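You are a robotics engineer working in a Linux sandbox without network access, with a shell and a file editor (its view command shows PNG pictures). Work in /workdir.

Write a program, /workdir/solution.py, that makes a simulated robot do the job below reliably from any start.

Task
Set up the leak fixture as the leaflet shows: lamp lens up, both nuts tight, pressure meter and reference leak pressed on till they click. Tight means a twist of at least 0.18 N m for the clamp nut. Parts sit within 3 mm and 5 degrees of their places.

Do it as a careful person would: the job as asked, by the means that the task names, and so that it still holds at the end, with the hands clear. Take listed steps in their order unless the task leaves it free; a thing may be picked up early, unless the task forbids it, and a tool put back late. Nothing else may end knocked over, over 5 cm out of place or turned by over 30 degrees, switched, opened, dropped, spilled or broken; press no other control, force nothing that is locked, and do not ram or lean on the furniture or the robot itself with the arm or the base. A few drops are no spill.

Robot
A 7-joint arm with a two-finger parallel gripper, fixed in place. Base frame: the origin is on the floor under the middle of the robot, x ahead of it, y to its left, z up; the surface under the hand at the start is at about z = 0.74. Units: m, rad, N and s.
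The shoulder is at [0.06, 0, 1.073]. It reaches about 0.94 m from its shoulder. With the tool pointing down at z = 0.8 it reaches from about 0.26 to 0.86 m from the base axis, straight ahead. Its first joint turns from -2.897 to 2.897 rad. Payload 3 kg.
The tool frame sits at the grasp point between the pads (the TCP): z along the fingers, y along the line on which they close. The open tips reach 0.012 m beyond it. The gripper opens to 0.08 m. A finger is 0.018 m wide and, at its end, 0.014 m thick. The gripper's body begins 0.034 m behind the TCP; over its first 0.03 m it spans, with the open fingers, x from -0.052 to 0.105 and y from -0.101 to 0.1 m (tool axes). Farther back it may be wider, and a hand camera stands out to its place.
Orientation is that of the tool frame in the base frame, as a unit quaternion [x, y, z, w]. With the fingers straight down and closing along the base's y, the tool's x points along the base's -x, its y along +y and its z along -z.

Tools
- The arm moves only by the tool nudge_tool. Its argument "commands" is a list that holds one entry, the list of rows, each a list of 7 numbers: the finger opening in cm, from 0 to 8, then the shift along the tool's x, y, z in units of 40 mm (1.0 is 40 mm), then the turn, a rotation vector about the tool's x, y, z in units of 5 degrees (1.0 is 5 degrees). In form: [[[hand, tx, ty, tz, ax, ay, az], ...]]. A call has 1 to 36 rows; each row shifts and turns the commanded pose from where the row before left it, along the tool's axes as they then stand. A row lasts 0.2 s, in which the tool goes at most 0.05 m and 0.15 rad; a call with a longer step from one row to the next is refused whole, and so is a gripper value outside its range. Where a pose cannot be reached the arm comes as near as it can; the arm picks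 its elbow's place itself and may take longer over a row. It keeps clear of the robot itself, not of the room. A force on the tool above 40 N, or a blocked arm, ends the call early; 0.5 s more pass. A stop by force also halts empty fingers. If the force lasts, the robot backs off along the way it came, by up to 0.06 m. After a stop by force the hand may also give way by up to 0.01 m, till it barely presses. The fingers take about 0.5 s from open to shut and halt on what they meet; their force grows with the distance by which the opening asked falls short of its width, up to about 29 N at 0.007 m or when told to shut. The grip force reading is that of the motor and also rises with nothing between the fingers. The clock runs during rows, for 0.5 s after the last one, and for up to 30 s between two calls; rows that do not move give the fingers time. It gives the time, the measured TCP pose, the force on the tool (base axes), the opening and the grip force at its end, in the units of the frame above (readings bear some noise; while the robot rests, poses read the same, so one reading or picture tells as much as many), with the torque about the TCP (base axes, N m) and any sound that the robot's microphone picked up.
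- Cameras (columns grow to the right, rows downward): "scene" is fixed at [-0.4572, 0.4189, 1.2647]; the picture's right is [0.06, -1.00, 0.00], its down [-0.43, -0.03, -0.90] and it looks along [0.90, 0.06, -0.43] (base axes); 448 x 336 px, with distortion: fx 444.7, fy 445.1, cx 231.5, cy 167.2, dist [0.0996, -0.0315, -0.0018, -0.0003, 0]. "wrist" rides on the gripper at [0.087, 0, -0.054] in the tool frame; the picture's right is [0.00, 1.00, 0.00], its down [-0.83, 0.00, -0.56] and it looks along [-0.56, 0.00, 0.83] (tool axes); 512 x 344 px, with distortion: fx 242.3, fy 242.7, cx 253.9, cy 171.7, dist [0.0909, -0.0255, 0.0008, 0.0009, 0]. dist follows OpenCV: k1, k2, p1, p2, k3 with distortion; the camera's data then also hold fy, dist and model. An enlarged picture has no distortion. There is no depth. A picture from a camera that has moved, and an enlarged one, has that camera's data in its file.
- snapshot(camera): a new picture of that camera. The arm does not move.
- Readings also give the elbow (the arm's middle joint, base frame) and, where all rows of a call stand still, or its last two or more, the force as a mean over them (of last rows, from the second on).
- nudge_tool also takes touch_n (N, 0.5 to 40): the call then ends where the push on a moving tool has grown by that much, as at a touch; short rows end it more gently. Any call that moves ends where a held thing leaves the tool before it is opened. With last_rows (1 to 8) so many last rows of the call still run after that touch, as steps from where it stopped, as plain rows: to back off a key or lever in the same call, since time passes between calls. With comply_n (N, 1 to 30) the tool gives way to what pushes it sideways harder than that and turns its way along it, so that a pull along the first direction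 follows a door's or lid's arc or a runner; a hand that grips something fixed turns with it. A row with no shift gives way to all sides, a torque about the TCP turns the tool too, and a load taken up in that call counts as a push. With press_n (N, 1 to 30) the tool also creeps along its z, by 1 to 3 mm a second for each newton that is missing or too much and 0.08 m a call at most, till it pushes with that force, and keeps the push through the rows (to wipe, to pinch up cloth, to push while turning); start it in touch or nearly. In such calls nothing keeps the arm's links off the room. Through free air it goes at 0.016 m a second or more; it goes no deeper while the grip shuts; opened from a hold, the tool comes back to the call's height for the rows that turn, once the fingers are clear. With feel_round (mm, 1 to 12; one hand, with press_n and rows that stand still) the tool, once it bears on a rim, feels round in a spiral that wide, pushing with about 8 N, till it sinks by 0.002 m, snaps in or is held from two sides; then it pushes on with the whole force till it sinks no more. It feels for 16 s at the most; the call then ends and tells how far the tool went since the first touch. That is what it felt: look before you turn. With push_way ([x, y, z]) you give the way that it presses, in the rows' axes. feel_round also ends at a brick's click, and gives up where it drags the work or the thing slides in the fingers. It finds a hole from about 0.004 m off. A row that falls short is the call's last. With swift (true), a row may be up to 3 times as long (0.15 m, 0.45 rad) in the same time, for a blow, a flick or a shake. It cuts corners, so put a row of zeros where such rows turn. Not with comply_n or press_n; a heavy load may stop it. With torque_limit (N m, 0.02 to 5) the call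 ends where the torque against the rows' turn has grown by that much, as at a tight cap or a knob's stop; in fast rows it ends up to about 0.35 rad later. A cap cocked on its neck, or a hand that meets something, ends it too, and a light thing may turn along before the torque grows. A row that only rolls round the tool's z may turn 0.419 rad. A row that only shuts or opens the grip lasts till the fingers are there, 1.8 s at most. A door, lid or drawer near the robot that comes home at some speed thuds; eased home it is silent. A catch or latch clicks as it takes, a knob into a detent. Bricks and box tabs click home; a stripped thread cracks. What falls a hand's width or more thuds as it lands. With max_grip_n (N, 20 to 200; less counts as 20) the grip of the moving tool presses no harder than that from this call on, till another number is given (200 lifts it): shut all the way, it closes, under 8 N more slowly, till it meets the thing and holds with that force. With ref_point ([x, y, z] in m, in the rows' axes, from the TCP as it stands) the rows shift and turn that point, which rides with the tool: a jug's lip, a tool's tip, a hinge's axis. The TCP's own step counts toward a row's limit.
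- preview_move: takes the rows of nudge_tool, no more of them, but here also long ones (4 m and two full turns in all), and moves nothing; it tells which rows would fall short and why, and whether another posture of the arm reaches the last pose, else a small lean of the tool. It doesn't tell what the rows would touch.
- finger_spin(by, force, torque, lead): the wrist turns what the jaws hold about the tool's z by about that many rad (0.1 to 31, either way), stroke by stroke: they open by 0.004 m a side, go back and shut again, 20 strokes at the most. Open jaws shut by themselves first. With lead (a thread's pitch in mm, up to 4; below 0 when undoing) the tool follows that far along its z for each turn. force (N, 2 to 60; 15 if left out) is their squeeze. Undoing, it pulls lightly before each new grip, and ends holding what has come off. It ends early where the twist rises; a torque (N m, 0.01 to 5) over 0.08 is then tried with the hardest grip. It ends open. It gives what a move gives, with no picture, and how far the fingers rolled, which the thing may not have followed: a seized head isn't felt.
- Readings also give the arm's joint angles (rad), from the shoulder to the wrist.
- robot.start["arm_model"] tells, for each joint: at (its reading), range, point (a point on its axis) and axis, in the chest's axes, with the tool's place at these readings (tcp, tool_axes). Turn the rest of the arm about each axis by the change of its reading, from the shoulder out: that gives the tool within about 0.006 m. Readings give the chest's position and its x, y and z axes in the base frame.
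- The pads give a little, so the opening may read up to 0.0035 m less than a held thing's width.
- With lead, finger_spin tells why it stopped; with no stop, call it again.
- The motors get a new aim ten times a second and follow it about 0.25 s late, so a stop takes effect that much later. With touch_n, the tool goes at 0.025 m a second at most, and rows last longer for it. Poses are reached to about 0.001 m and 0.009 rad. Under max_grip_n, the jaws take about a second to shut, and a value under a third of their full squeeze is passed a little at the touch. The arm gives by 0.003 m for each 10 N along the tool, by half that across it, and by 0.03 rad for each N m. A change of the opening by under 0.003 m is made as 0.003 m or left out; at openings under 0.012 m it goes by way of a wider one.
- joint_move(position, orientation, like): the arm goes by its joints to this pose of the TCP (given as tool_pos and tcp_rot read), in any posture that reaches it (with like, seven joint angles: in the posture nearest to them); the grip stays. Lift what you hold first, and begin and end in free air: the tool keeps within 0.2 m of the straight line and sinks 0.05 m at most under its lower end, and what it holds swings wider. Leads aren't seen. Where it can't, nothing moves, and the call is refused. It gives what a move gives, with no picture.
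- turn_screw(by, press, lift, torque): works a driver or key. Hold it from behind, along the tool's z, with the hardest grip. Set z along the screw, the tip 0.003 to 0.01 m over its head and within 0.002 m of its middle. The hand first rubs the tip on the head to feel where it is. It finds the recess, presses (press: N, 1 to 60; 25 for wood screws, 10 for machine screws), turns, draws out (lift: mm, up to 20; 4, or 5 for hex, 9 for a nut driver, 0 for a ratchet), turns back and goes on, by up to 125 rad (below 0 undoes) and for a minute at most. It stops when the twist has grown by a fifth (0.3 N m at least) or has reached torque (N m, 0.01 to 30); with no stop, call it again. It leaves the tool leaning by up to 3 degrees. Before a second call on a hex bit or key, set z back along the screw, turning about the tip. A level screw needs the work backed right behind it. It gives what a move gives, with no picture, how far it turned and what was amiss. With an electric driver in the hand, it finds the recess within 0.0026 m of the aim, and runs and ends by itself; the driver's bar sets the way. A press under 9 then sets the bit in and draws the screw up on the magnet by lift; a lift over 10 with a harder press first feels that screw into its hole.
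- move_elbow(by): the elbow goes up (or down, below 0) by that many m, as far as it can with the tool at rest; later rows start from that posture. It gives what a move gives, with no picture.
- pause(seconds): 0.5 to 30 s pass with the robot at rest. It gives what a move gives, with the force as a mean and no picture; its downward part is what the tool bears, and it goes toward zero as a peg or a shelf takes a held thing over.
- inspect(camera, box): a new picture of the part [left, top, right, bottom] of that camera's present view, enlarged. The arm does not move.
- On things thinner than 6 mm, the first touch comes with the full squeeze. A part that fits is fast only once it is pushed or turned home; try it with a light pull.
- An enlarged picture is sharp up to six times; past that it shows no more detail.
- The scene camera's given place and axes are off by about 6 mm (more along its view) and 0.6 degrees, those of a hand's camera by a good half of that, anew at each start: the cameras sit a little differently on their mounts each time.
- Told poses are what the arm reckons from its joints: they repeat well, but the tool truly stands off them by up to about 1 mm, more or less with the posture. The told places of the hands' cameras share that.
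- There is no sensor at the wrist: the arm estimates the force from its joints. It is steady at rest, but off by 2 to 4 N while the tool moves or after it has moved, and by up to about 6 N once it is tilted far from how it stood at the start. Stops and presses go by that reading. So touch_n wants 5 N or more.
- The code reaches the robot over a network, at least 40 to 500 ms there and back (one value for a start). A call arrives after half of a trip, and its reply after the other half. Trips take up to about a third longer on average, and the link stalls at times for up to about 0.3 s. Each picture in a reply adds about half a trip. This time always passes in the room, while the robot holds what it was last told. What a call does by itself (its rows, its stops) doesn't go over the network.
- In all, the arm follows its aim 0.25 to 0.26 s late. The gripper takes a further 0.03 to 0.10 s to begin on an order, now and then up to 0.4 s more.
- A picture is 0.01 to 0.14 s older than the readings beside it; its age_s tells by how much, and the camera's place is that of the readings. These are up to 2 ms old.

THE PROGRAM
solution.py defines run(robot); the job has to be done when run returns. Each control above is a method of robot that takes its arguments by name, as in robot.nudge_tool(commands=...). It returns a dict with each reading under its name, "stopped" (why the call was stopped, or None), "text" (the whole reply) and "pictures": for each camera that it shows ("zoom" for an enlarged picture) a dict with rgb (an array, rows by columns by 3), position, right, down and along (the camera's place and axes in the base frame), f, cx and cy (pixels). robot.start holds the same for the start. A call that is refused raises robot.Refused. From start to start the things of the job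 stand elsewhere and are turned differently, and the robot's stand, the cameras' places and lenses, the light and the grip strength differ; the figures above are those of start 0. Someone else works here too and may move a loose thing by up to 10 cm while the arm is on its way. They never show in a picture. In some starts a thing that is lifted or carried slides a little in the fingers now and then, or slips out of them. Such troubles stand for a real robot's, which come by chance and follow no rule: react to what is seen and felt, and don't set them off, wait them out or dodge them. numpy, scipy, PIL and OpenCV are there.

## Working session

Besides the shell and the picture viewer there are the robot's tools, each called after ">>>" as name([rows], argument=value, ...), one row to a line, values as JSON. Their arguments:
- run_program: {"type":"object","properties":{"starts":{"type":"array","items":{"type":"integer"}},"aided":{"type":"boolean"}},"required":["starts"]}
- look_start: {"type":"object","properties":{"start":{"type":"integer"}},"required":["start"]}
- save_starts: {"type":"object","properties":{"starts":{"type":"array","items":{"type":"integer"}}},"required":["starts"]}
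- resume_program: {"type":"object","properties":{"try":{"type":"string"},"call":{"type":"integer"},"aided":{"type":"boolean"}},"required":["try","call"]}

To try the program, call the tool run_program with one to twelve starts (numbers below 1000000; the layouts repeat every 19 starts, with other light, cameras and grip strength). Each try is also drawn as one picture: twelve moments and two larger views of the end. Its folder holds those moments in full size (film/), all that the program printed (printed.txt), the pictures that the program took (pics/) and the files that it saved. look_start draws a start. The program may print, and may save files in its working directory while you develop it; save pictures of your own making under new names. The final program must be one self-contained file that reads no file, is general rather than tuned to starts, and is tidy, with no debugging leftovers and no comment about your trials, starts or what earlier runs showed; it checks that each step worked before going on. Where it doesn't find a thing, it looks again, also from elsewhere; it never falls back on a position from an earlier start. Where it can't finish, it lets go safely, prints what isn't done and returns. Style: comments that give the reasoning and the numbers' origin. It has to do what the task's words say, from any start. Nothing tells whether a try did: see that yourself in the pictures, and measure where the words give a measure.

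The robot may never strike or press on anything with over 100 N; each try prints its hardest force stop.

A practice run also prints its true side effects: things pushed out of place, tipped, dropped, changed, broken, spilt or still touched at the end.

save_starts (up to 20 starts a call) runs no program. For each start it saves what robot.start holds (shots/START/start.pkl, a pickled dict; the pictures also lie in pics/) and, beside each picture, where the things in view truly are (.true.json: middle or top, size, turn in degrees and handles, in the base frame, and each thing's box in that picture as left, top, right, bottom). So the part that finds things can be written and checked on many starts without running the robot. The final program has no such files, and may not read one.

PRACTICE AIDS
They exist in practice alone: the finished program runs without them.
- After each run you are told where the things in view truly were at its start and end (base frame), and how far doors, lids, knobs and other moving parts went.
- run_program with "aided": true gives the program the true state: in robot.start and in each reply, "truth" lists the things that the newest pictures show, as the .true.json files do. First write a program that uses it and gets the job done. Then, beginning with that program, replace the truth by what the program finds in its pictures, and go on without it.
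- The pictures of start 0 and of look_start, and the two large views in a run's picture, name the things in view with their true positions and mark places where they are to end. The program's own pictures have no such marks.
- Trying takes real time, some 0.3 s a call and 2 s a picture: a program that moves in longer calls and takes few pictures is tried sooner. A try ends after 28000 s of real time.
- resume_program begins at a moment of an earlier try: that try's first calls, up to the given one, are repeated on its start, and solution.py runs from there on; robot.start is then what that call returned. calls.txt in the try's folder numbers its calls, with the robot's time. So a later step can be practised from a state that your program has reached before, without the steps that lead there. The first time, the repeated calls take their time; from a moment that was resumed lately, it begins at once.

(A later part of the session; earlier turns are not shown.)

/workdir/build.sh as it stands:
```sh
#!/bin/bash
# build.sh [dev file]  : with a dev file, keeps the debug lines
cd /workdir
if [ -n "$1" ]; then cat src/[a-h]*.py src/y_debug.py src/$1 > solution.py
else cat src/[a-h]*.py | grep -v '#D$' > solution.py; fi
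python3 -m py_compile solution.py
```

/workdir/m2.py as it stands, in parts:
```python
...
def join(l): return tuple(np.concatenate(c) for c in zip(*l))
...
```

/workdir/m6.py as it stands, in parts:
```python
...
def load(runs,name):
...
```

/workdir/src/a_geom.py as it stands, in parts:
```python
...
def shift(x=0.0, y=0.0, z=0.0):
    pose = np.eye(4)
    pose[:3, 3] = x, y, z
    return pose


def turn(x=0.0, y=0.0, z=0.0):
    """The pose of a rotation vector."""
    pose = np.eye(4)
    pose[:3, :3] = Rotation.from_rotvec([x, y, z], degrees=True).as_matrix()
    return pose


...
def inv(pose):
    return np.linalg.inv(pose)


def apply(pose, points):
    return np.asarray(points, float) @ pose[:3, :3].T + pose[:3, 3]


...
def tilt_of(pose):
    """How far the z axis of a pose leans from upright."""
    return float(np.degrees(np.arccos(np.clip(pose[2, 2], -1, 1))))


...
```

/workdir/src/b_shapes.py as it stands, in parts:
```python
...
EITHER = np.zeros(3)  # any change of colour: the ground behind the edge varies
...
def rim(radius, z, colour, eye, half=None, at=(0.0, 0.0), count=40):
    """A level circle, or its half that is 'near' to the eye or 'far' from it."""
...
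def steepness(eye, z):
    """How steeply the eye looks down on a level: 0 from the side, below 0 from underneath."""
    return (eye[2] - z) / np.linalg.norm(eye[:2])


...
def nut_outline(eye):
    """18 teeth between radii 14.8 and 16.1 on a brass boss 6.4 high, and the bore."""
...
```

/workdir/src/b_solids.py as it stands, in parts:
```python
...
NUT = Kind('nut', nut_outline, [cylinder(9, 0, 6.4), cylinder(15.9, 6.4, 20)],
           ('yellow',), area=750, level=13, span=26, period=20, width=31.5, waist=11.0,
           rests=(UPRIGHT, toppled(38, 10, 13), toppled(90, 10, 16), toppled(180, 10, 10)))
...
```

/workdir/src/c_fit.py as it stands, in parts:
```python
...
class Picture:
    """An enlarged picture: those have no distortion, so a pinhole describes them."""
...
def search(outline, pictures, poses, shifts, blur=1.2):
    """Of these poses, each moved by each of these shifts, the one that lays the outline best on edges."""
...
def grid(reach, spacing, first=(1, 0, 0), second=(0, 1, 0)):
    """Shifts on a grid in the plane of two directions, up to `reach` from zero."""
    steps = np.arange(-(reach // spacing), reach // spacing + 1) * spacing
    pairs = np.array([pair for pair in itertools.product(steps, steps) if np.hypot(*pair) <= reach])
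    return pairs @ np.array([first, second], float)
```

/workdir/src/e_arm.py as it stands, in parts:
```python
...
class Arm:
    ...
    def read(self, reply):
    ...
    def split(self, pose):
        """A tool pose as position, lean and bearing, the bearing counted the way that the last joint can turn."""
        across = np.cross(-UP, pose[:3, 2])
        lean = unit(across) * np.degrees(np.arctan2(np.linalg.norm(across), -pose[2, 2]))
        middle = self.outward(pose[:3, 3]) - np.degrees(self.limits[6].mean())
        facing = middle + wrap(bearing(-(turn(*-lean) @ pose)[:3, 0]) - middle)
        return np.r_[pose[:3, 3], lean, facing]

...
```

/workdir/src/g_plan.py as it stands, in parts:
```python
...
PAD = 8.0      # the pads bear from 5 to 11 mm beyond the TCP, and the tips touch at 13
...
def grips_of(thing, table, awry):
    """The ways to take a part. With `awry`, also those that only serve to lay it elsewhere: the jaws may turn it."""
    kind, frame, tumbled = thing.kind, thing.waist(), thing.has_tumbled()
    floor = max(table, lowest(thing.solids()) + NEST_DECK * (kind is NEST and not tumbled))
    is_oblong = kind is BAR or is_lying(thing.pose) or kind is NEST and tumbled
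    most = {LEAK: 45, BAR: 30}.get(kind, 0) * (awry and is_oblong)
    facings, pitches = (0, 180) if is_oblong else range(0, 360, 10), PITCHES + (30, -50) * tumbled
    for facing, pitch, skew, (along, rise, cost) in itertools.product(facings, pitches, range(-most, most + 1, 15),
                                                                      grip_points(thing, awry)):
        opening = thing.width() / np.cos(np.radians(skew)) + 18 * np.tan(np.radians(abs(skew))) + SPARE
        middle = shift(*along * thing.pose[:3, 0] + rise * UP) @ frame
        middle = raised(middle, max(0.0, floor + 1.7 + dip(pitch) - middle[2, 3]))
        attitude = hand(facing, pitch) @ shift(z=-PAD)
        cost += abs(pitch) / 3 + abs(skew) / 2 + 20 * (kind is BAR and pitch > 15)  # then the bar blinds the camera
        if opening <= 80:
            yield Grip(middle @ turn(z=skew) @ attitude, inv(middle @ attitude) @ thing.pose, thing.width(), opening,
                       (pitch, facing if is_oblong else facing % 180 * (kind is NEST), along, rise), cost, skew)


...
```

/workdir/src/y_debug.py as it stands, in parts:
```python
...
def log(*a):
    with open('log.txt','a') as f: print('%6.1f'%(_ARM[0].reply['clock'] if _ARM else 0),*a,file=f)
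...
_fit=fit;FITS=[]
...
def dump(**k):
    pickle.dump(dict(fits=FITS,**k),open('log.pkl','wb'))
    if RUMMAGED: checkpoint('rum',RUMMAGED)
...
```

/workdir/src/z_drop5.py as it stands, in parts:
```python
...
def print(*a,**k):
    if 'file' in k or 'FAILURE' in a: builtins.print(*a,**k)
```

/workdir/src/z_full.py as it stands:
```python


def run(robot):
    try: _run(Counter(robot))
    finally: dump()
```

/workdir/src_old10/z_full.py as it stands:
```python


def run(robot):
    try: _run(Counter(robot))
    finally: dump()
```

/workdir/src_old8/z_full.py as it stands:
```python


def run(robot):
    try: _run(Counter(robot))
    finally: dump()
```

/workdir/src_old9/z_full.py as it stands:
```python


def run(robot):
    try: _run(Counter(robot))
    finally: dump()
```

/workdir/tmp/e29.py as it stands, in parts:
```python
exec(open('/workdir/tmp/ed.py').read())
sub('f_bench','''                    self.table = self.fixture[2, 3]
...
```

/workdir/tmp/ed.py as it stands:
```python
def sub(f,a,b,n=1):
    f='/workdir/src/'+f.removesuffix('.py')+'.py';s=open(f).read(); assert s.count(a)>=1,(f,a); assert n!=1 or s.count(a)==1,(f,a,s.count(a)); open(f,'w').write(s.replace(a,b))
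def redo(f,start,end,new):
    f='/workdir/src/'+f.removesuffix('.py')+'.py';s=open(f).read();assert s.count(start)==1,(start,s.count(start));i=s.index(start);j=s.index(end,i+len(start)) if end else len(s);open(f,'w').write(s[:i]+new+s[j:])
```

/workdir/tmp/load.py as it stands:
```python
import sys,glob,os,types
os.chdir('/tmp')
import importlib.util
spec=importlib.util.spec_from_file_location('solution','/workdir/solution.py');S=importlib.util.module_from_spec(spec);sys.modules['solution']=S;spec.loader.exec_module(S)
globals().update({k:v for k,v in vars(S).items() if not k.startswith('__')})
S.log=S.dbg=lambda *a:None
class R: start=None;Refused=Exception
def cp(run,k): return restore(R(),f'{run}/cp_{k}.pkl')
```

View /workdir/tmp/a.png

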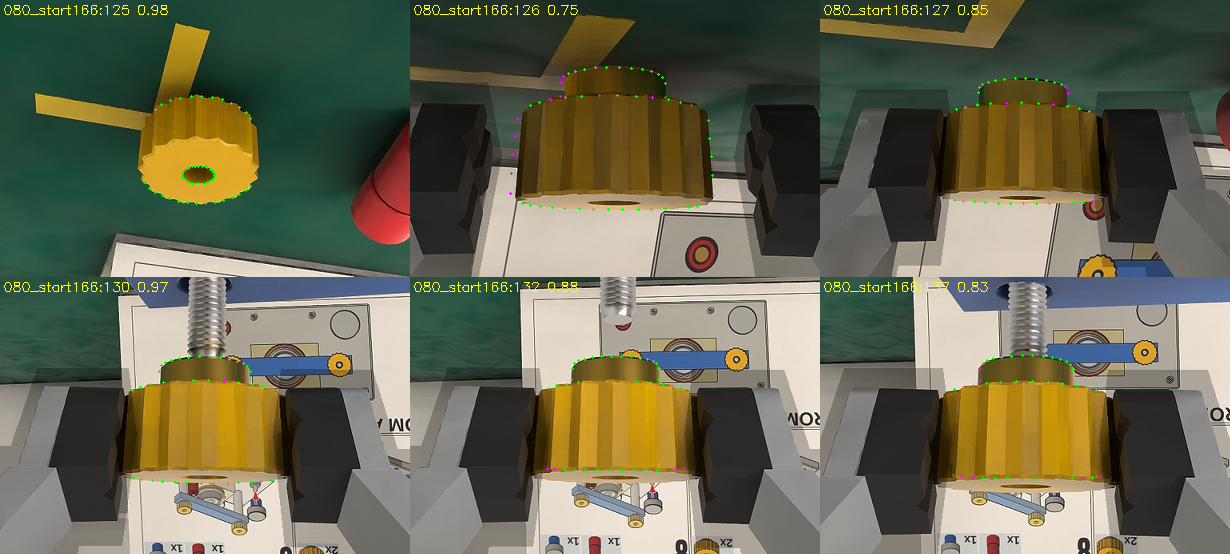

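```bash
cd /workdir && cat > tmp/g2.py <<'EOF'
exec(open('/workdir/tmp/load.py').read())
import pickle
def unpack(d):
    p=Picture.__new__(Picture);p.__dict__.update(d);p.rgb=p.rgb.astype(np.float32);return p
if not os.path.exists('/workdir/tmp/flatnuts.pkl'):
    C=[]
    for d in sorted(glob.glob('/workdir/runs/0[78]*_start*/log.pkl')+glob.glob('/workdir/runs/06[578]*_start*/log.pkl')):
        for i,f in enumerate(pickle.load(open(d,'rb'))['fits']):
            if f['outline']=='nut_outline' and f['args'][0]==[2,2,2,2,3,2] and tilt_of(f['pose'])<15 and f['p']['opening']<33:
                s=steepness(apply(inv(f['pose']),f['p']['camera'][:3,3]),20)
                if -.1<s<.3: C.append((d.split('/')[3],i,f))
    pickle.dump(C,open('/workdir/tmp/flatnuts.pkl','wb'))
C=pickle.load(open('/workdir/tmp/flatnuts.pkl','rb'));print(len(C))
def new(eye):
    rows=nut_outline(eye)
    if 0<steepness(eye,20)<.3:
        rows=np.vstack([rows,rim(15.5,19.35,EITHER,eye,'near',count=36)])
    return rows
for run,i,f in C:
    p=unpack(f['p']);tool=f['p']['tool'];pads=tool@shift(z=PAD);o=[]
    for ol in (nut_outline,new):
        r=[]
        for guess in (f['start'],):
            for swings,reach in (((0,),1.5),(range(-20,21,4),9.)):
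                poses=[pads@turn(y=sw)@inv(pads)@guess@turn(z=sp) for sw in swings for sp in range(-10,10,2)]
                q=search(ol,[p],poses,grid(reach,reach/9,pads[:3,0],pads[:3,2]),reach/12)
                q,s=S._fit(ol,[p],q,[2,2,2,2,3,2],3.,pads);r.append(f"{(inv(tool)@q)[[0,2],3].round(1)} {s:.2f}")
        o.append(' '.join(r))
    print(run,i,round(steepness(apply(inv(f['pose']),f['p']['camera'][:3,3]),20),2),' | '.join(o))
EOF
timeout 550 python3 tmp/g2.py | head -70
```

```text
88
065_start101 120 0.28 [ 3.  17.4] 0.99 [ 3.  17.4] 1.00 | [ 3.  17.4] 0.96 [ 3.  17.5] 0.96
065_start101 121 0.28 [ 3.2 17.4] 0.99 [ 3.1 17.4] 0.99 | [ 3.2 17.4] 0.97 [ 3.2 17.4] 0.97
065_start101 123 0.29 [ 3.  17.6] 0.93 [ 3.  17.6] 0.91 | [ 3.1 17.5] 0.90 [ 3.1 17.5] 0.90
065_start94 176 0.29 [ 2.2 18.9] 0.99 [ 2.2 18.9] 0.99 | [ 2.3 18.9] 0.96 [ 1.9 19.1] 0.94
065_start94 177 0.28 [ 2.5 18.8] 0.97 [ 2.5 18.8] 0.97 | [ 2.6 18.7] 0.96 [ 2.6 18.7] 0.96
065_start94 179 0.29 [ 2.2 18.9] 0.94 [ 2.2 18.9] 0.94 | [ 2.4 18.8] 0.94 [ 2.2 18.9] 0.92
067_start105 236 0.28 [ 2.4 18.5] 0.97 [ 2.4 18.5] 0.97 | [ 2.4 18.5] 0.88 [ 1.9 18.8] 0.91
067_start105 237 0.28 [ 2.5 18.4] 0.96 [ 2.5 18.4] 0.96 | [ 2.8 18.3] 0.95 [ 2.8 18.3] 0.95
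067_start105 239 0.29 [ 2.5 18.5] 0.94 [ 2.5 18.5] 0.94 | [ 2.7 18.4] 0.91 [ 2.7 18.4] 0.91
067_start109 119 0.09 [ 8.5 19. ] 0.17 [10.  26.6] 0.31 | [ 5.9 19.5] 0.00 [ 3.2 31.3] 0.76
067_start109 120 0.21 [10.8 26.1] 0.36 [ 1.6 32.3] 0.93 | [10.3 26.4] 0.38 [ 2.7 31.7] 0.70
067_start109 128 0.03 [ 2.5 20.8] 0.88 [ 1.7 21.3] 0.83 | [ 3.9 19.7] 0.77 [ 4.4 19.4] 0.79
067_start109 129 0.04 [ 2.6 20.8] 0.95 [ 2.6 20.9] 0.93 | [ 4.1 19.7] 0.83 [ 5.1 19. ] 0.79
067_start109 131 0.05 [ 2.2 21.1] 0.91 [ 2.2 21.2] 0.90 | [ 4.5 19.4] 0.81 [ 6.8 17.9] 0.68
067_start109 132 0.05 [ 2.2 21.1] 0.93 [ 2.2 21.1] 0.93 | [ 4.4 19.5] 0.89 [ 4.9 19.1] 0.87
067_start109 134 0.05 [ 2.2 21.2] 0.90 [ 2.2 21.2] 0.90 | [ 4.3 19.5] 0.80 [ 6.4 17.9] 0.69
067_start109 135 0.05 [ 2.3 21.1] 0.93 [ 2.3 21.1] 0.93 | [ 4.4 19.5] 0.81 [ 6.6 17.9] 0.74
067_start109 137 0.04 [ 3.  20.5] 0.95 [ 3.  20.5] 0.93 | [ 4.8 19.2] 0.90 [ 5.1 19. ] 0.92
067_start113 257 0.3 [ 3.3 19.5] 0.97 [ 3.  19.6] 0.97 | [ 3.4 19.5] 0.96 [ 3.  19.6] 0.91
067_start113 258 0.29 [ 3.5 19.4] 0.99 [ 3.5 19.4] 0.99 | [ 3.6 19.4] 0.94 [ 3.6 19.4] 0.94
067_start113 260 0.3 [ 3.4 19.5] 0.96 [ 3.4 19.5] 0.96 | [ 3.5 19.5] 0.91 [ 3.5 19.5] 0.91
068_start120 123 0.29 [ 2.9 17.3] 1.00 [ 2.9 17.3] 1.00 | [ 3.  17.2] 0.95 [ 2.6 17.4] 0.96
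068_start120 124 0.28 [ 2.9 17.3] 0.99 [ 2.9 17.3] 0.99 | [ 3.  17.2] 0.99 [ 3.  17.3] 0.99
068_start120 126 0.3 [ 3.1 17.4] 0.96 [ 3.1 17.4] 0.96 | [ 3.3 17.3] 0.95 [ 3.1 17.4] 0.95
068_start124 141 0.27 [ 3.1 17.3] 0.99 [ 3.1 17.3] 0.99 | [ 3.3 17.2] 0.92 [ 3.3 17.2] 0.92
068_start124 142 0.27 [ 3.3 17.2] 0.97 [ 3.3 17.2] 0.97 | [ 3.6 17. ] 0.97 [ 3.6 17. ] 0.97
068_start124 144 0.28 [ 3.3 17.2] 0.94 [ 3.3 17.2] 0.94 | [ 3.4 17.1] 0.93 [ 3.4 17.1] 0.92
068_start125 126 0.29 [ 3.1 17.5] 0.99 [ 3.1 17.5] 1.00 | [ 3.1 17.5] 0.94 [ 3.  17.5] 0.94
068_start125 127 0.28 [ 3.  17.6] 0.97 [ 3.  17.6] 0.97 | [ 3.1 17.6] 0.95 [ 3.  17.6] 0.99
068_start125 129 0.29 [ 3.1 17.6] 0.99 [ 3.2 17.5] 0.96 | [ 3.1 17.5] 0.94 [ 3.3 17.4] 0.96
068_start128 123 0.08 [ 6.3 16.1] 0.88 [ 5.6 16.5] 0.85 | [ 7.4 15.3] 0.92 [ 6.8 15.7] 0.86
068_start128 124 0.09 [ 5.1 17. ] 0.92 [ 1.2 21. ] 0.90 | [ 7.1 15.5] 0.88 [ 3.6 19.3] 0.75
068_start128 126 0.09 [ 5. 17.] 0.97 [ 2.7 19.9] 0.69 | [ 6.9 15.6] 0.86 [ 5.5 17.7] 0.62
068_start128 127 0.09 [ 4.8 17.2] 0.95 [ 2.  20.5] 0.88 | [ 7.4 15.3] 0.86 [ 4.7 18.5] 0.71
068_start128 129 0.1 [ 5.1 17. ] 0.96 [-0.8 22.8] 0.88 | [ 7.2 15.5] 0.85 [ 7.3 15.5] 0.85
070_start6 312 0.27 [ 4.1 18.7] 1.00 [ 4.1 18.6] 0.99 | [ 4.  18.7] 0.96 [ 3.9 18.8] 0.95
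070_start6 313 0.27 [ 5.5 21.1] 0.97 [ 5.2 21.2] 0.97 | [ 5.5 21.1] 0.93 [ 5.4 21.1] 0.92
070_start6 315 0.27 [ 5.7 21. ] 0.97 [ 5.7 21. ] 0.97 | [ 5.9 20.9] 0.94 [ 5.9 20.9] 0.94
077_start11 271 0.27 [ 4.  18.8] 0.99 [ 4.  18.8] 0.99 | [ 4.1 18.8] 0.96 [ 3.8 19. ] 0.96
077_start11 272 0.26 [ 4.2 18.8] 0.97 [ 4.2 18.8] 0.97 | [ 4.3 18.7] 0.95 [ 4.3 18.7] 0.95
077_start11 274 0.26 [ 4.2 18.8] 0.96 [ 4.2 18.8] 0.96 | [ 4.2 18.8] 0.95 [ 4.2 18.8] 0.95
078_start143 139 0.27 [ 3.6 18.1] 0.97 [ 3.6 18.1] 0.97 | [ 3.5 18.1] 0.95 [ 3.6 18.1] 0.97
078_start143 140 0.28 [ 3.9 17.9] 0.99 [ 3.9 17.9] 0.99 | [ 3.9 17.9] 0.99 [ 3.9 17.9] 0.99
078_start143 142 0.28 [ 4.4 17.7] 0.96 [ 4.4 17.7] 0.96 | [ 4.3 17.8] 0.93 [ 4.5 17.7] 0.92
078_start144 119 0.28 [ 3.2 18.3] 1.00 [ 3.2 18.3] 1.00 | [ 3.3 18.3] 0.97 [ 1.4 19.4] 0.80
078_start144 120 0.28 [ 3.4 18.3] 1.00 [ 3.4 18.3] 0.97 | [ 3.4 18.3] 0.99 [ 3.5 18.2] 0.97
078_start144 122 0.29 [ 3.2 18.4] 0.96 [ 3.3 18.3] 0.94 | [ 3.1 18.4] 0.95 [ 3.2 18.4] 0.95
078_start147 133 0.14 [ 4.2 18.1] 1.00 [ 3.9 18.3] 0.99 | [ 4.4 18. ] 0.99 [ 4.9 17.7] 0.99
078_start147 134 0.14 [ 5.  17.7] 0.99 [ 1.1 23.1] 0.52 | [ 5.2 17.5] 0.98 [ 1.8 22.4] 0.62
078_start147 136 0.16 [ 4.8 17.9] 0.97 [ 4.8 17.9] 0.97 | [ 5.1 17.7] 0.96 [ 5.1 17.7] 0.96
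078_start152 169 0.27 [ 2.7 18.5] 1.00 [ 2.7 18.5] 1.00 | [ 2.9 18.4] 0.97 [ 2.7 18.4] 0.94
078_start152 170 0.27 [ 3.  18.3] 0.99 [ 3.  18.3] 0.99 | [ 3.2 18.2] 0.94 [ 3.2 18.2] 0.94
078_start152 172 0.28 [ 2.9 18.5] 0.96 [ 3.  18.5] 0.96 | [ 3.1 18.4] 0.90 [ 3.1 18.4] 0.90
078_start152 177 0.27 [ 2.8 18.5] 0.99 [ 2.8 18.5] 0.99 | [ 2.9 18.5] 0.94 [ 2.4 18.8] 0.94
078_start152 178 0.27 [ 2.9 18.5] 0.99 [ 2.9 18.5] 0.99 | [ 3.1 18.4] 0.94 [ 3.  23.6] 0.44
078_start152 180 0.28 [ 2.7 18.7] 0.94 [ 2.7 18.7] 0.94 | [ 2.9 18.6] 0.91 [ 2.6 18.8] 0.96
079_start153 132 0.26 [ 4.  17.6] 0.90 [ 4.  17.7] 0.91 | [ 4.  17.6] 0.88 [ 4.  17.6] 0.90
079_start153 133 0.26 [ 4.1 17.6] 0.99 [ 4.1 17.6] 0.99 | [ 4.1 17.6] 0.96 [ 4.1 17.6] 0.96
079_start153 135 0.27 [ 4.3 17.6] 0.97 [ 4.3 17.6] 0.97 | [ 4.5 17.6] 0.97 [ 4.5 17.6] 0.97
079_start158 123 0.28 [ 3.3 17.7] 1.00 [ 3.3 17.7] 1.00 | [ 3.3 17.7] 0.99 [ 3.2 17.8] 0.97
079_start158 124 0.28 [ 3.5 17.7] 1.00 [ 3.5 17.7] 1.00 | [ 3.6 17.6] 0.99 [ 3.6 17.6] 0.99
079_start158 126 0.29 [ 3.4 17.8] 0.97 [ 3.4 17.8] 0.96 | [ 3.5 17.7] 0.95 [ 3.5 17.7] 0.96
079_start163 111 0.29 [ 3.6 18.8] 1.00 [ 3.6 18.8] 1.00 | [ 3.7 18.8] 0.95 [ 3.2 19. ] 0.93
079_start163 112 0.29 [ 3.8 18.7] 1.00 [ 3.8 18.7] 0.99 | [ 3.8 18.7] 0.97 [ 3.9 18.7] 0.96
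079_start163 114 0.29 [ 3.7 18.9] 0.96 [ 3.7 18.9] 0.96 | [ 3.8 18.8] 0.96 [ 3.9 18.8] 0.96
080_start166 127 0.08 [ 5.5 17.5] 0.85 [ 5.5 17.5] 0.85 | [ 6.5 16.8] 0.84 [ 6.5 16.8] 0.86
080_start166 128 0.09 [ 4.6 18.2] 0.92 [ 0.9 22. ] 0.90 | [ 6.5 16.8] 0.86 [ 3.  20.5] 0.79
080_start166 130 0.09 [ 4.1 18.5] 0.97 [-0.1 22.8] 0.86 | [ 6.5 16.8] 0.92 [ 4.2 20. ] 0.62
080_start166 131 0.04 [ 2.4 20.8] 0.76 [ 0.2 22.6] 0.88 | [ 3.8 19.9] 0.79 [ 3.8 20. ] 0.54
```

```bash
cd /workdir && cat > tmp/e30.py <<'EOF'
exec(open('/workdir/tmp/ed.py').read())
sub('g_plan','''        if opening <= 80:
''','''        is_flat = kind is NUT and pitch > 15  # seen edge on, its distance is too unsure for hitting the stud
        if opening <= 80 and (awry or not is_flat):
''')
EOF
python3 tmp/e30.py && ./build.sh z_full.py && python3 -c "print([s%19 for s in range(177,189)])"
```

```text
[6, 7, 8, 9, 10, 11, 12, 13, 14, 15, 16, 17]
```

>>> run_program(starts=[177,178,179,180,181,182,183,184,185,186,187,204])

```text
start 177: the program ran to its end; ended at 728 s after 296 calls; force stops 0; side effects: none; picture: runs/081_start177/film.png
truly, at the start (base frame, m): nylon nest middle [0.303, 0.601, 0.758], turned -30.0 degrees; seal ring middle [0.228, 0.778, 0.755], turned 128.0 degrees; deck lamp middle [0.447, 0.702, 0.757], turned 107.0 degrees; test bell middle [0.571, 0.652, 0.755], turned -127.0 degrees; clamp bar middle [0.745, 0.277, 0.747], turned -71.0 degrees; pressure meter middle [0.436, 0.342, 0.759], turned 19.0 degrees; reference leak middle [0.644, 0.497, 0.751], turned -43.0 degrees; clamp nut middle [0.697, 0.517, 0.75], turned 170.0 degrees; clamp nut middle [0.606, 0.319, 0.75], turned 100.0 degrees
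truly, at the end (base frame, m): nylon nest middle [0.506, 0.505, 0.778], turned -45.0 degrees; seal ring middle [0.507, 0.505, 0.788], turned -166.0 degrees; deck lamp middle [0.507, 0.505, 0.792], turned 166.0 degrees; test bell middle [0.506, 0.505, 0.806], turned -35.0 degrees; clamp bar middle [0.506, 0.505, 0.829], turned -44.0 degrees; pressure meter middle [0.412, 0.525, 0.788], turned 166.0 degrees; reference leak middle [0.525, 0.412, 0.79], turned -39.0 degrees; clamp nut middle [0.555, 0.456, 0.846], turned 155.0 degrees; clamp nut middle [0.456, 0.555, 0.846], turned 100.0 degrees
fit the bar: it is not where it was
The fixture is set up.

start 178: the program ran to its end; ended at 764 s after 316 calls; force stops 0; side effects: none; picture: runs/081_start178/film.png
truly, at the start (base frame, m): nylon nest middle [0.598, 0.676, 0.758], turned -37.0 degrees; seal ring middle [0.339, 0.506, 0.755], turned 125.0 degrees; deck lamp middle [0.411, 0.395, 0.757], turned 3.0 degrees; test bell middle [0.471, 0.495, 0.755], turned 176.0 degrees; clamp bar middle [0.822, 0.123, 0.747], turned -108.0 degrees; pressure meter middle [0.669, 0.43, 0.759], turned -41.0 degrees; reference leak middle [0.551, 0.164, 0.751], turned -172.0 degrees; clamp nut middle [0.573, 0.514, 0.75], turned 106.0 degrees; clamp nut middle [0.719, 0.171, 0.75], turned -2.0 degrees
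truly, at the end (base frame, m): nylon nest middle [0.648, 0.364, 0.778], turned -45.0 degrees; seal ring middle [0.649, 0.365, 0.788], turned 92.0 degrees; deck lamp middle [0.648, 0.364, 0.792], turned -41.0 degrees; test bell middle [0.647, 0.364, 0.806], turned 131.0 degrees; clamp bar middle [0.647, 0.364, 0.829], turned 135.0 degrees; pressure meter middle [0.554, 0.384, 0.788], turned 66.0 degrees; reference leak middle [0.667, 0.271, 0.79], turned -151.0 degrees; clamp nut middle [0.697, 0.315, 0.846], turned 46.0 degrees; clamp nut middle [0.598, 0.414, 0.846], turned 6.0 degrees
fit the reference leak: the fingers did not shut on it
fit the reference leak: it has to be taken another way
The fixture is set up.

start 179: the program ran to its end; ended at 795 s after 314 calls; force stops 0; side effects: none; picture: runs/081_start179/film.png
truly, at the start (base frame, m): nylon nest middle [0.282, 0.563, 0.758], turned 15.0 degrees; seal ring middle [0.344, 0.679, 0.755], turned 113.0 degrees; deck lamp middle [0.475, 0.64, 0.757], turned -58.0 degrees; test bell middle [0.617, 0.535, 0.755], turned 78.0 degrees; clamp bar middle [0.763, 0.35, 0.747], turned 94.0 degrees; pressure meter middle [0.553, 0.248, 0.759], turned 168.0 degrees; reference leak middle [0.829, 0.13, 0.751], turned 34.0 degrees; clamp nut middle [0.496, 0.343, 0.75], turned -162.0 degrees; clamp nut middle [0.683, 0.453, 0.75], turned -174.0 degrees
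truly, at the end (base frame, m): nylon nest middle [0.541, 0.471, 0.778], turned -45.0 degrees; seal ring middle [0.541, 0.471, 0.788], turned -177.0 degrees; deck lamp middle [0.54, 0.471, 0.792], turned -110.0 degrees; test bell middle [0.541, 0.47, 0.806], turned -112.0 degrees; clamp bar middle [0.541, 0.471, 0.829], turned -45.0 degrees; pressure meter middle [0.448, 0.49, 0.788], turned -36.0 degrees; reference leak middle [0.561, 0.377, 0.79], turned -18.0 degrees; clamp nut middle [0.59, 0.421, 0.846], turned 154.0 degrees; clamp nut middle [0.491, 0.52, 0.846], turned 156.0 degrees
The fixture is set up.

start 180: the program ran to its end; ended at 734 s after 278 calls; force stops 0; side effects: none; picture: runs/081_start180/film.png
truly, at the start (base frame, m): nylon nest middle [0.2, 0.648, 0.758], turned -83.0 degrees; seal ring middle [0.18, 0.784, 0.755], turned 167.0 degrees; deck lamp middle [0.321, 0.746, 0.757], turned 149.0 degrees; test bell middle [0.533, 0.671, 0.755], turned -103.0 degrees; clamp bar middle [0.679, 0.237, 0.747], turned -116.0 degrees; pressure meter middle [0.518, 0.33, 0.759], turned 40.0 degrees; reference leak middle [0.618, 0.383, 0.751], turned 59.0 degrees; clamp nut middle [0.457, 0.299, 0.75], turned 175.0 degrees; clamp nut middle [0.36, 0.398, 0.75], turned -97.0 degrees
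truly, at the end (base frame, m): nylon nest middle [0.436, 0.576, 0.778], turned -45.0 degrees; seal ring middle [0.436, 0.577, 0.788], turned 85.0 degrees; deck lamp middle [0.436, 0.575, 0.792], turned 162.0 degrees; test bell middle [0.435, 0.577, 0.806], turned 132.0 degrees; clamp bar middle [0.436, 0.576, 0.829], turned -45.0 degrees; pressure meter middle [0.342, 0.596, 0.788], turned 179.0 degrees; reference leak middle [0.455, 0.483, 0.79], turned -40.0 degrees; clamp nut middle [0.385, 0.626, 0.846], turned 174.0 degrees; clamp nut middle [0.484, 0.527, 0.846], turned -127.0 degrees
The fixture is set up.

start 181: the program ran to its end; ended at 743 s after 315 calls; force stops 0; side effects: none; picture: runs/081_start181/film.png
truly, at the start (base frame, m): nylon nest middle [0.62, 0.551, 0.758], turned -22.0 degrees; seal ring middle [0.421, 0.666, 0.755], turned 101.0 degrees; deck lamp middle [0.249, 0.578, 0.757], turned -25.0 degrees; test bell middle [0.391, 0.446, 0.755], turned 143.0 degrees; clamp bar middle [0.873, 0.092, 0.747], turned 11.0 degrees; pressure meter middle [0.552, 0.163, 0.759], turned 22.0 degrees; reference leak middle [0.727, 0.19, 0.751], turned 142.0 degrees; clamp nut middle [0.777, 0.363, 0.75], turned -99.0 degrees; clamp nut middle [0.705, 0.125, 0.75], turned -139.0 degrees
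truly, at the end (base frame, m): nylon nest middle [0.612, 0.4, 0.778], turned -45.0 degrees; seal ring middle [0.612, 0.4, 0.788], turned -172.0 degrees; deck lamp middle [0.611, 0.401, 0.792], turned -87.0 degrees; test bell middle [0.611, 0.4, 0.806], turned 99.0 degrees; clamp bar middle [0.612, 0.4, 0.829], turned -45.0 degrees; pressure meter middle [0.518, 0.419, 0.788], turned 174.0 degrees; reference leak middle [0.631, 0.306, 0.79], turned -128.0 degrees; clamp nut middle [0.661, 0.35, 0.846], turned 47.0 degrees; clamp nut middle [0.562, 0.449, 0.846], turned -131.0 degrees; leaflet middle [0.875, 0.561, 0.873], turned -39.0 degrees
fit the nut on the red side: it slipped out of the fingers
fit the pressure meter: it is not where it was
The fixture is set up.
withdraw: the arm was stopped on its way
withdraw: the arm was stopped on its way
withdraw: the arm was stopped on its way

start 182: the program ran to its end; ended at 840 s after 349 calls; force stops 0; side effects: none; picture: runs/081_start182/film.png
truly, at the start (base frame, m): nylon nest middle [0.225, 0.494, 0.758], turned 98.0 degrees; seal ring middle [0.09, 0.712, 0.755], turned 146.0 degrees; deck lamp middle [-0.002, 0.774, 0.757], turned 79.0 degrees; test bell middle [0.077, 0.841, 0.755], turned 133.0 degrees; clamp bar middle [0.666, 0.467, 0.747], turned -140.0 degrees; pressure meter middle [0.455, 0.379, 0.759], turned -48.0 degrees; reference leak middle [0.542, 0.543, 0.751], turned 142.0 degrees; clamp nut middle [0.741, 0.441, 0.75], turned -24.0 degrees; clamp nut middle [0.416, 0.453, 0.75], turned 91.0 degrees; seal rest middle [0.09, 0.712, 0.746], turned 56.0 degrees
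truly, at the end (base frame, m): nylon nest middle [0.365, 0.647, 0.778], turned 135.0 degrees; seal ring middle [0.365, 0.647, 0.788], turned -180.0 degrees; deck lamp middle [0.365, 0.647, 0.792], turned 74.0 degrees; test bell middle [0.365, 0.647, 0.806], turned 153.0 degrees; clamp bar middle [0.364, 0.646, 0.829], turned -45.0 degrees; pressure meter middle [0.271, 0.667, 0.788], turned 97.0 degrees; reference leak middle [0.384, 0.554, 0.79], turned -19.0 degrees; clamp nut middle [0.414, 0.598, 0.846], turned -22.0 degrees; clamp nut middle [0.315, 0.696, 0.846], turned 62.0 degrees
fit the bar: it slipped out of the fingers
The fixture is set up.

start 183: the program ran to its end; ended at 855 s after 360 calls; force stops 0; side effects: none; picture: runs/081_start183/film.png
truly, at the start (base frame, m): nylon nest middle [0.237, 0.509, 0.758], turned -103.0 degrees; seal ring middle [0.303, 0.826, 0.755], turned 138.0 degrees; deck lamp middle [0.416, 0.324, 0.757], turned 111.0 degrees; test bell middle [0.332, 0.619, 0.755], turned 64.0 degrees; clamp bar middle [0.672, 0.335, 0.747], turned 130.0 degrees; pressure meter middle [0.754, 0.398, 0.759], turned 131.0 degrees; reference leak middle [0.699, 0.512, 0.751], turned -12.0 degrees; clamp nut middle [0.627, 0.282, 0.75], turned 141.0 degrees; clamp nut middle [0.688, 0.436, 0.75], turned 68.0 degrees
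truly, at the end (base frame, m): nylon nest middle [0.506, 0.505, 0.778], turned 135.0 degrees; seal ring middle [0.506, 0.506, 0.788], turned -122.0 degrees; deck lamp middle [0.507, 0.505, 0.792], turned 155.0 degrees; test bell middle [0.507, 0.505, 0.806], turned 76.0 degrees; clamp bar middle [0.506, 0.505, 0.829], turned -45.0 degrees; pressure meter middle [0.412, 0.525, 0.788], turned 169.0 degrees; reference leak middle [0.525, 0.412, 0.79], turned -18.0 degrees; clamp nut middle [0.456, 0.555, 0.846], turned 138.0 degrees; clamp nut middle [0.555, 0.456, 0.846], turned 62.0 degrees
fit the nest: it slipped out of the fingers
fit the pressure meter: it slipped out of the fingers
The fixture is set up.

start 184: the program ran to its end; ended at 772 s after 333 calls; force stops 0; side effects: none; picture: runs/081_start184/film.png
truly, at the start (base frame, m): nylon nest middle [0.385, 0.378, 0.758], turned -163.0 degrees; seal ring middle [0.183, 0.633, 0.755], turned 170.0 degrees; deck lamp middle [0.402, 0.602, 0.757], turned -60.0 degrees; test bell middle [0.34, 0.773, 0.755], turned 47.0 degrees; clamp bar middle [0.848, 0.348, 0.747], turned -24.0 degrees; pressure meter middle [0.762, 0.151, 0.759], turned -147.0 degrees; reference leak middle [0.555, 0.137, 0.751], turned 177.0 degrees; clamp nut middle [0.428, 0.249, 0.75], turned -179.0 degrees; clamp nut middle [0.679, 0.195, 0.75], turned -75.0 degrees
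truly, at the end (base frame, m): nylon nest middle [0.541, 0.47, 0.778], turned 135.0 degrees; seal ring middle [0.542, 0.47, 0.788], turned 174.0 degrees; deck lamp middle [0.541, 0.471, 0.792], turned -136.0 degrees; test bell middle [0.541, 0.47, 0.806], turned 83.0 degrees; clamp bar middle [0.542, 0.47, 0.829], turned 135.0 degrees; pressure meter middle [0.448, 0.49, 0.788], turned 15.0 degrees; reference leak middle [0.561, 0.377, 0.79], turned -28.0 degrees; clamp nut middle [0.59, 0.421, 0.846], turned 170.0 degrees; clamp nut middle [0.491, 0.52, 0.846], turned -76.0 degrees
fit the seal ring: it does not sit right
fit the pressure meter: it has to be taken another way
The fixture is set up.

start 185: the program ran to its end; ended at 720 s after 288 calls; force stops 0; side effects: none; picture: runs/081_start185/film.png
truly, at the start (base frame, m): nylon nest middle [0.406, 0.564, 0.758], turned 24.0 degrees; seal ring middle [0.304, 0.676, 0.755], turned 131.0 degrees; deck lamp middle [0.639, 0.516, 0.757], turned -40.0 degrees; test bell middle [0.49, 0.655, 0.755], turned 75.0 degrees; clamp bar middle [0.517, 0.267, 0.747], turned 124.0 degrees; pressure meter middle [0.416, 0.374, 0.759], turned -22.0 degrees; reference leak middle [0.734, 0.467, 0.751], turned -125.0 degrees; clamp nut middle [0.781, 0.421, 0.75], turned 122.0 degrees; clamp nut middle [0.643, 0.278, 0.75], turned -139.0 degrees
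truly, at the end (base frame, m): nylon nest middle [0.576, 0.435, 0.778], turned -44.0 degrees; seal ring middle [0.575, 0.436, 0.788], turned 89.0 degrees; deck lamp middle [0.576, 0.435, 0.792], turned -77.0 degrees; test bell middle [0.577, 0.435, 0.806], turned 22.0 degrees; clamp bar middle [0.576, 0.435, 0.829], turned 135.0 degrees; pressure meter middle [0.483, 0.455, 0.788], turned 108.0 degrees; reference leak middle [0.596, 0.342, 0.79], turned -18.0 degrees; clamp nut middle [0.626, 0.385, 0.846], turned 121.0 degrees; clamp nut middle [0.527, 0.484, 0.846], turned -94.0 degrees
The fixture is set up.

start 186: the program ran to its end; ended at 817 s after 323 calls; force stops 0; side effects: none; picture: runs/081_start186/film.png
truly, at the start (base frame, m): nylon nest middle [0.53, 0.605, 0.758], turned 0.0 degrees; seal ring middle [0.362, 0.757, 0.755], turned 98.0 degrees; deck lamp middle [0.759, 0.364, 0.757], turned -156.0 degrees; test bell middle [0.424, 0.669, 0.755], turned 158.0 degrees; clamp bar middle [0.753, 0.143, 0.747], turned 60.0 degrees; pressure meter middle [0.736, 0.272, 0.759], turned 158.0 degrees; reference leak middle [0.855, 0.256, 0.751], turned 72.0 degrees; clamp nut middle [0.718, 0.454, 0.75], turned -169.0 degrees; clamp nut middle [0.481, 0.347, 0.75], turned -3.0 degrees
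truly, at the end (base frame, m): nylon nest middle [0.576, 0.435, 0.778], turned -45.0 degrees; seal ring middle [0.577, 0.436, 0.788], turned -130.0 degrees; deck lamp middle [0.576, 0.436, 0.792], turned 173.0 degrees; test bell middle [0.576, 0.436, 0.806], turned 105.0 degrees; clamp bar middle [0.576, 0.436, 0.829], turned -45.0 degrees; pressure meter middle [0.483, 0.455, 0.788], turned -77.0 degrees; reference leak middle [0.596, 0.342, 0.79], turned -18.0 degrees; clamp nut middle [0.626, 0.385, 0.846], turned -18.0 degrees; clamp nut middle [0.527, 0.484, 0.846], turned -27.0 degrees
fit the bell: it slipped out of the fingers
The fixture is set up.

start 187: the program ran to its end; ended at 766 s after 313 calls; force stops 0; side effects: none; picture: runs/081_start187/film.png
truly, at the start (base frame, m): nylon nest middle [0.455, 0.556, 0.758], turned -160.0 degrees; seal ring middle [0.367, 0.665, 0.755], turned 136.0 degrees; deck lamp middle [0.434, 0.35, 0.757], turned -44.0 degrees; test bell middle [0.726, 0.484, 0.755], turned 148.0 degrees; clamp bar middle [0.826, 0.362, 0.747], turned -33.0 degrees; pressure meter middle [0.849, 0.165, 0.759], turned 169.0 degrees; reference leak middle [0.744, 0.238, 0.751], turned 56.0 degrees; clamp nut middle [0.658, 0.221, 0.75], turned 128.0 degrees; clamp nut middle [0.683, 0.049, 0.75], turned 120.0 degrees
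truly, at the end (base frame, m): nylon nest middle [0.612, 0.4, 0.778], turned 135.0 degrees; seal ring middle [0.612, 0.401, 0.788], turned 80.0 degrees; deck lamp middle [0.611, 0.4, 0.792], turned -80.0 degrees; test bell middle [0.611, 0.401, 0.806], turned 143.0 degrees; clamp bar middle [0.612, 0.4, 0.829], turned -45.0 degrees; pressure meter middle [0.518, 0.419, 0.788], turned -164.0 degrees; reference leak middle [0.631, 0.306, 0.79], turned -26.0 degrees; clamp nut middle [0.661, 0.35, 0.846], turned 74.0 degrees; clamp nut middle [0.562, 0.449, 0.846], turned 134.0 degrees
The fixture is set up.

start 204: the program ran to its end; ended at 782 s after 303 calls; force stops 0; side effects: none; picture: runs/081_start204/film.png
truly, at the start (base frame, m): nylon nest middle [0.406, 0.564, 0.758], turned 24.0 degrees; seal ring middle [0.304, 0.676, 0.755], turned 131.0 degrees; deck lamp middle [0.639, 0.516, 0.757], turned -40.0 degrees; test bell middle [0.49, 0.655, 0.755], turned 75.0 degrees; clamp bar middle [0.517, 0.267, 0.747], turned 124.0 degrees; pressure meter middle [0.416, 0.374, 0.759], turned -22.0 degrees; reference leak middle [0.734, 0.467, 0.751], turned -125.0 degrees; clamp nut middle [0.781, 0.421, 0.75], turned 122.0 degrees; clamp nut middle [0.643, 0.278, 0.75], turned -139.0 degrees
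truly, at the end (base frame, m): nylon nest middle [0.577, 0.435, 0.778], turned -45.0 degrees; seal ring middle [0.577, 0.434, 0.788], turned 90.0 degrees; deck lamp middle [0.576, 0.435, 0.792], turned -76.0 degrees; test bell middle [0.577, 0.434, 0.806], turned 23.0 degrees; clamp bar middle [0.576, 0.436, 0.829], turned -45.0 degrees; pressure meter middle [0.483, 0.455, 0.788], turned 109.0 degrees; reference leak middle [0.596, 0.342, 0.79], turned -63.0 degrees; clamp nut middle [0.626, 0.385, 0.846], turned 116.0 degrees; clamp nut middle [0.527, 0.484, 0.846], turned -95.0 degrees
fit the reference leak: it slipped out of the fingers
The fixture is set up.
```

```bash
cd /workdir && tail -32 runs/081_start181/log.txt | cut -c1-330
```

```text
 723.4 line_up [-0.5  -0.66  0.36]
 723.4 #299 nudge_tool {} 1 -> 724.3 0.0205 40.2 [0.1, 0.1, -1.1] [0.14, 0.05, -0.04] Q -0.5 1.08 0.85 1.84 -2.39 0.06 1.31 EQ 
 724.3 line_up [0.29 0.43 0.81]
 724.3 free [ 0.1  0.1 -1.1]
 724.3 #301 nudge_tool {'press_n': 12, 'push_way': [0.7149700323414093, -0.0037548806559334546, 0.6991450162341025], 'comply_n': 5} 11 -> 727.1 0.0205 39.9 [0.8, 2.6, 12.6] [0.05, 0.15, 0.23] Q -0.5 1.13 0.85 1.82 -2.41 0.07 1.3 EQ 
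 727.1 stop [10.   0.4 12.1 -0.  -0.2  0. ] [ 0.8  2.6 12.6]
 727.1 hold [12.58 -0.08 23.53] [-0.46  0.02  0.12 -0.02 -0.86  0.01] 0.8 20.5
 727.1 in [ 1.5  0.5  0.6  0.2 -0.9 -0.1] [ 0.8  2.6 12.6]
 727.1 #303 nudge_tool {'press_n': 24, 'push_way': [0.7169883049711376, -0.00464199605830512, 0.697069739988195], 'comply_n': 5} 6 -> 729.1 0.0205 40.1 [0.3, 4.7, 24.1] [0.08, 0.07, 0.18] Q -0.51 1.14 0.86 1.81 -2.43 0.08 1.3 EQ heard: snap
 729.1 pressed [ 0.3  4.7 24.1] True
 729.1 #304 nudge_tool {} 1 -> 729.9 0.0205 39.9 [3.8, 6.6, 10.9] [0.05, 0.18, 0.16] Q -0.5 1.13 0.86 1.82 -2.41 0.08 1.29 EQ 
 729.9 #305 nudge_tool {} 1 -> 731.3 0.0317 0.1 [1.3, 1.0, -0.2] [0.06, 0.28, 0.14] Q -0.5 1.13 0.86 1.82 -2.41 0.08 1.29 EQ 
 731.3 #306 nudge_tool {} 5 -> 732.9 0.0317 0.1 [0.4, 0.6, -0.5] [0.08, 0.14, -0.08] Q -0.5 1.0 0.84 1.87 -2.31 0.04 1.28 EQ 
 732.9 stop [ 4.8  0.1  1.9  0.2  0.5 -0.2] [ 0.4  0.6 -0.5]
 732.9 PLACED reference leak [ 2.5  0.4 -0.3 -0.1 -1.4  0. ] 0.78
 732.9 #308 nudge_tool {} 6 -> 734.9 0.0317 0.1 [-0.4, -0.3, 0.0] [0.07, 0.18, -0.07] Q -0.46 0.83 0.79 1.91 -2.15 -0.05 1.26 EQ 
 734.9 #309 nudge_tool {} 5 -> 736.5 0.0799 0.0 [0.4, 0.5, 1.1] [0.02, 0.1, 0.0] Q -0.26 0.61 0.56 1.9 -2.01 -0.24 1.31 EQ 
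 736.5 #310 move_elbow {'by': 0.3}  -> 738.1 0.0799 0.1 [0.4, 0.5, 1.0] [-0.09, 0.19, 0.0] Q 0.09 0.52 0.14 2.0 -1.52 -0.41 0.95 EQ 
 738.1 elbow [ 0.087  0.524  0.141  2.002 -1.518 -0.414  0.948]
 738.1 travel [201 232 262 292 322 353]
 738.1 #311 nudge_tool {} 14 -> 739.8 0.0799 0.1 [0.5, 0.2, -0.2] [0.13, 0.18, 0.02] Q 0.35 0.46 -0.07 1.73 -2.41 -0.57 2.07 EQ 
 739.8 stop [-139.4   -0.3   98.1   -7.5  -45.   -19.3] [ 0.5  0.2 -0.2]
 739.8 #312 nudge_tool {} 6 -> 740.7 0.0799 0.0 [0.5, 0.3, -0.5] [0.08, 0.15, 0.0] Q 0.35 0.44 -0.07 1.74 -2.42 -0.57 2.08 EQ 
 740.7 stop [25.3 -1.7 36.1  0.3 -0.2 -0.2] [ 0.5  0.3 -0.5]
 740.7 travel [248 274 301 327 353]
 740.7 #313 nudge_tool {} 11 -> 741.6 0.0799 0.0 [0.9, 0.4, -0.1] [0.02, 0.15, 0.07] Q 0.35 0.44 -0.07 1.74 -2.41 -0.57 2.08 EQ 
 741.6 stop [-135.    -1.1   90.8   -7.2  -45.3  -19.2] [ 0.9  0.4 -0.1]
 741.6 #314 nudge_tool {} 6 -> 742.6 0.0799 0.1 [1.1, 1.0, 0.6] [-0.01, 0.18, 0.08] Q 0.36 0.42 -0.08 1.75 -2.42 -0.57 2.09 EQ 
 742.6 stop [25.4 -2.3 36.2  0.5 -0.5  0.2] [1.1 1.  0.6]
 742.6 travel [255 280 304 329 354]
 742.6 #315 nudge_tool {} 11 -> 743.4 0.0799 0.1 [0.1, 0.3, -0.1] [0.19, 0.03, 0.03] Q 0.36 0.41 -0.08 1.76 -2.42 -0.57 2.09 EQ 
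 743.4 stop [-130.8    0.    83.8   -6.9  -45.8  -18.9] [ 0.1  0.3 -0.1]
```

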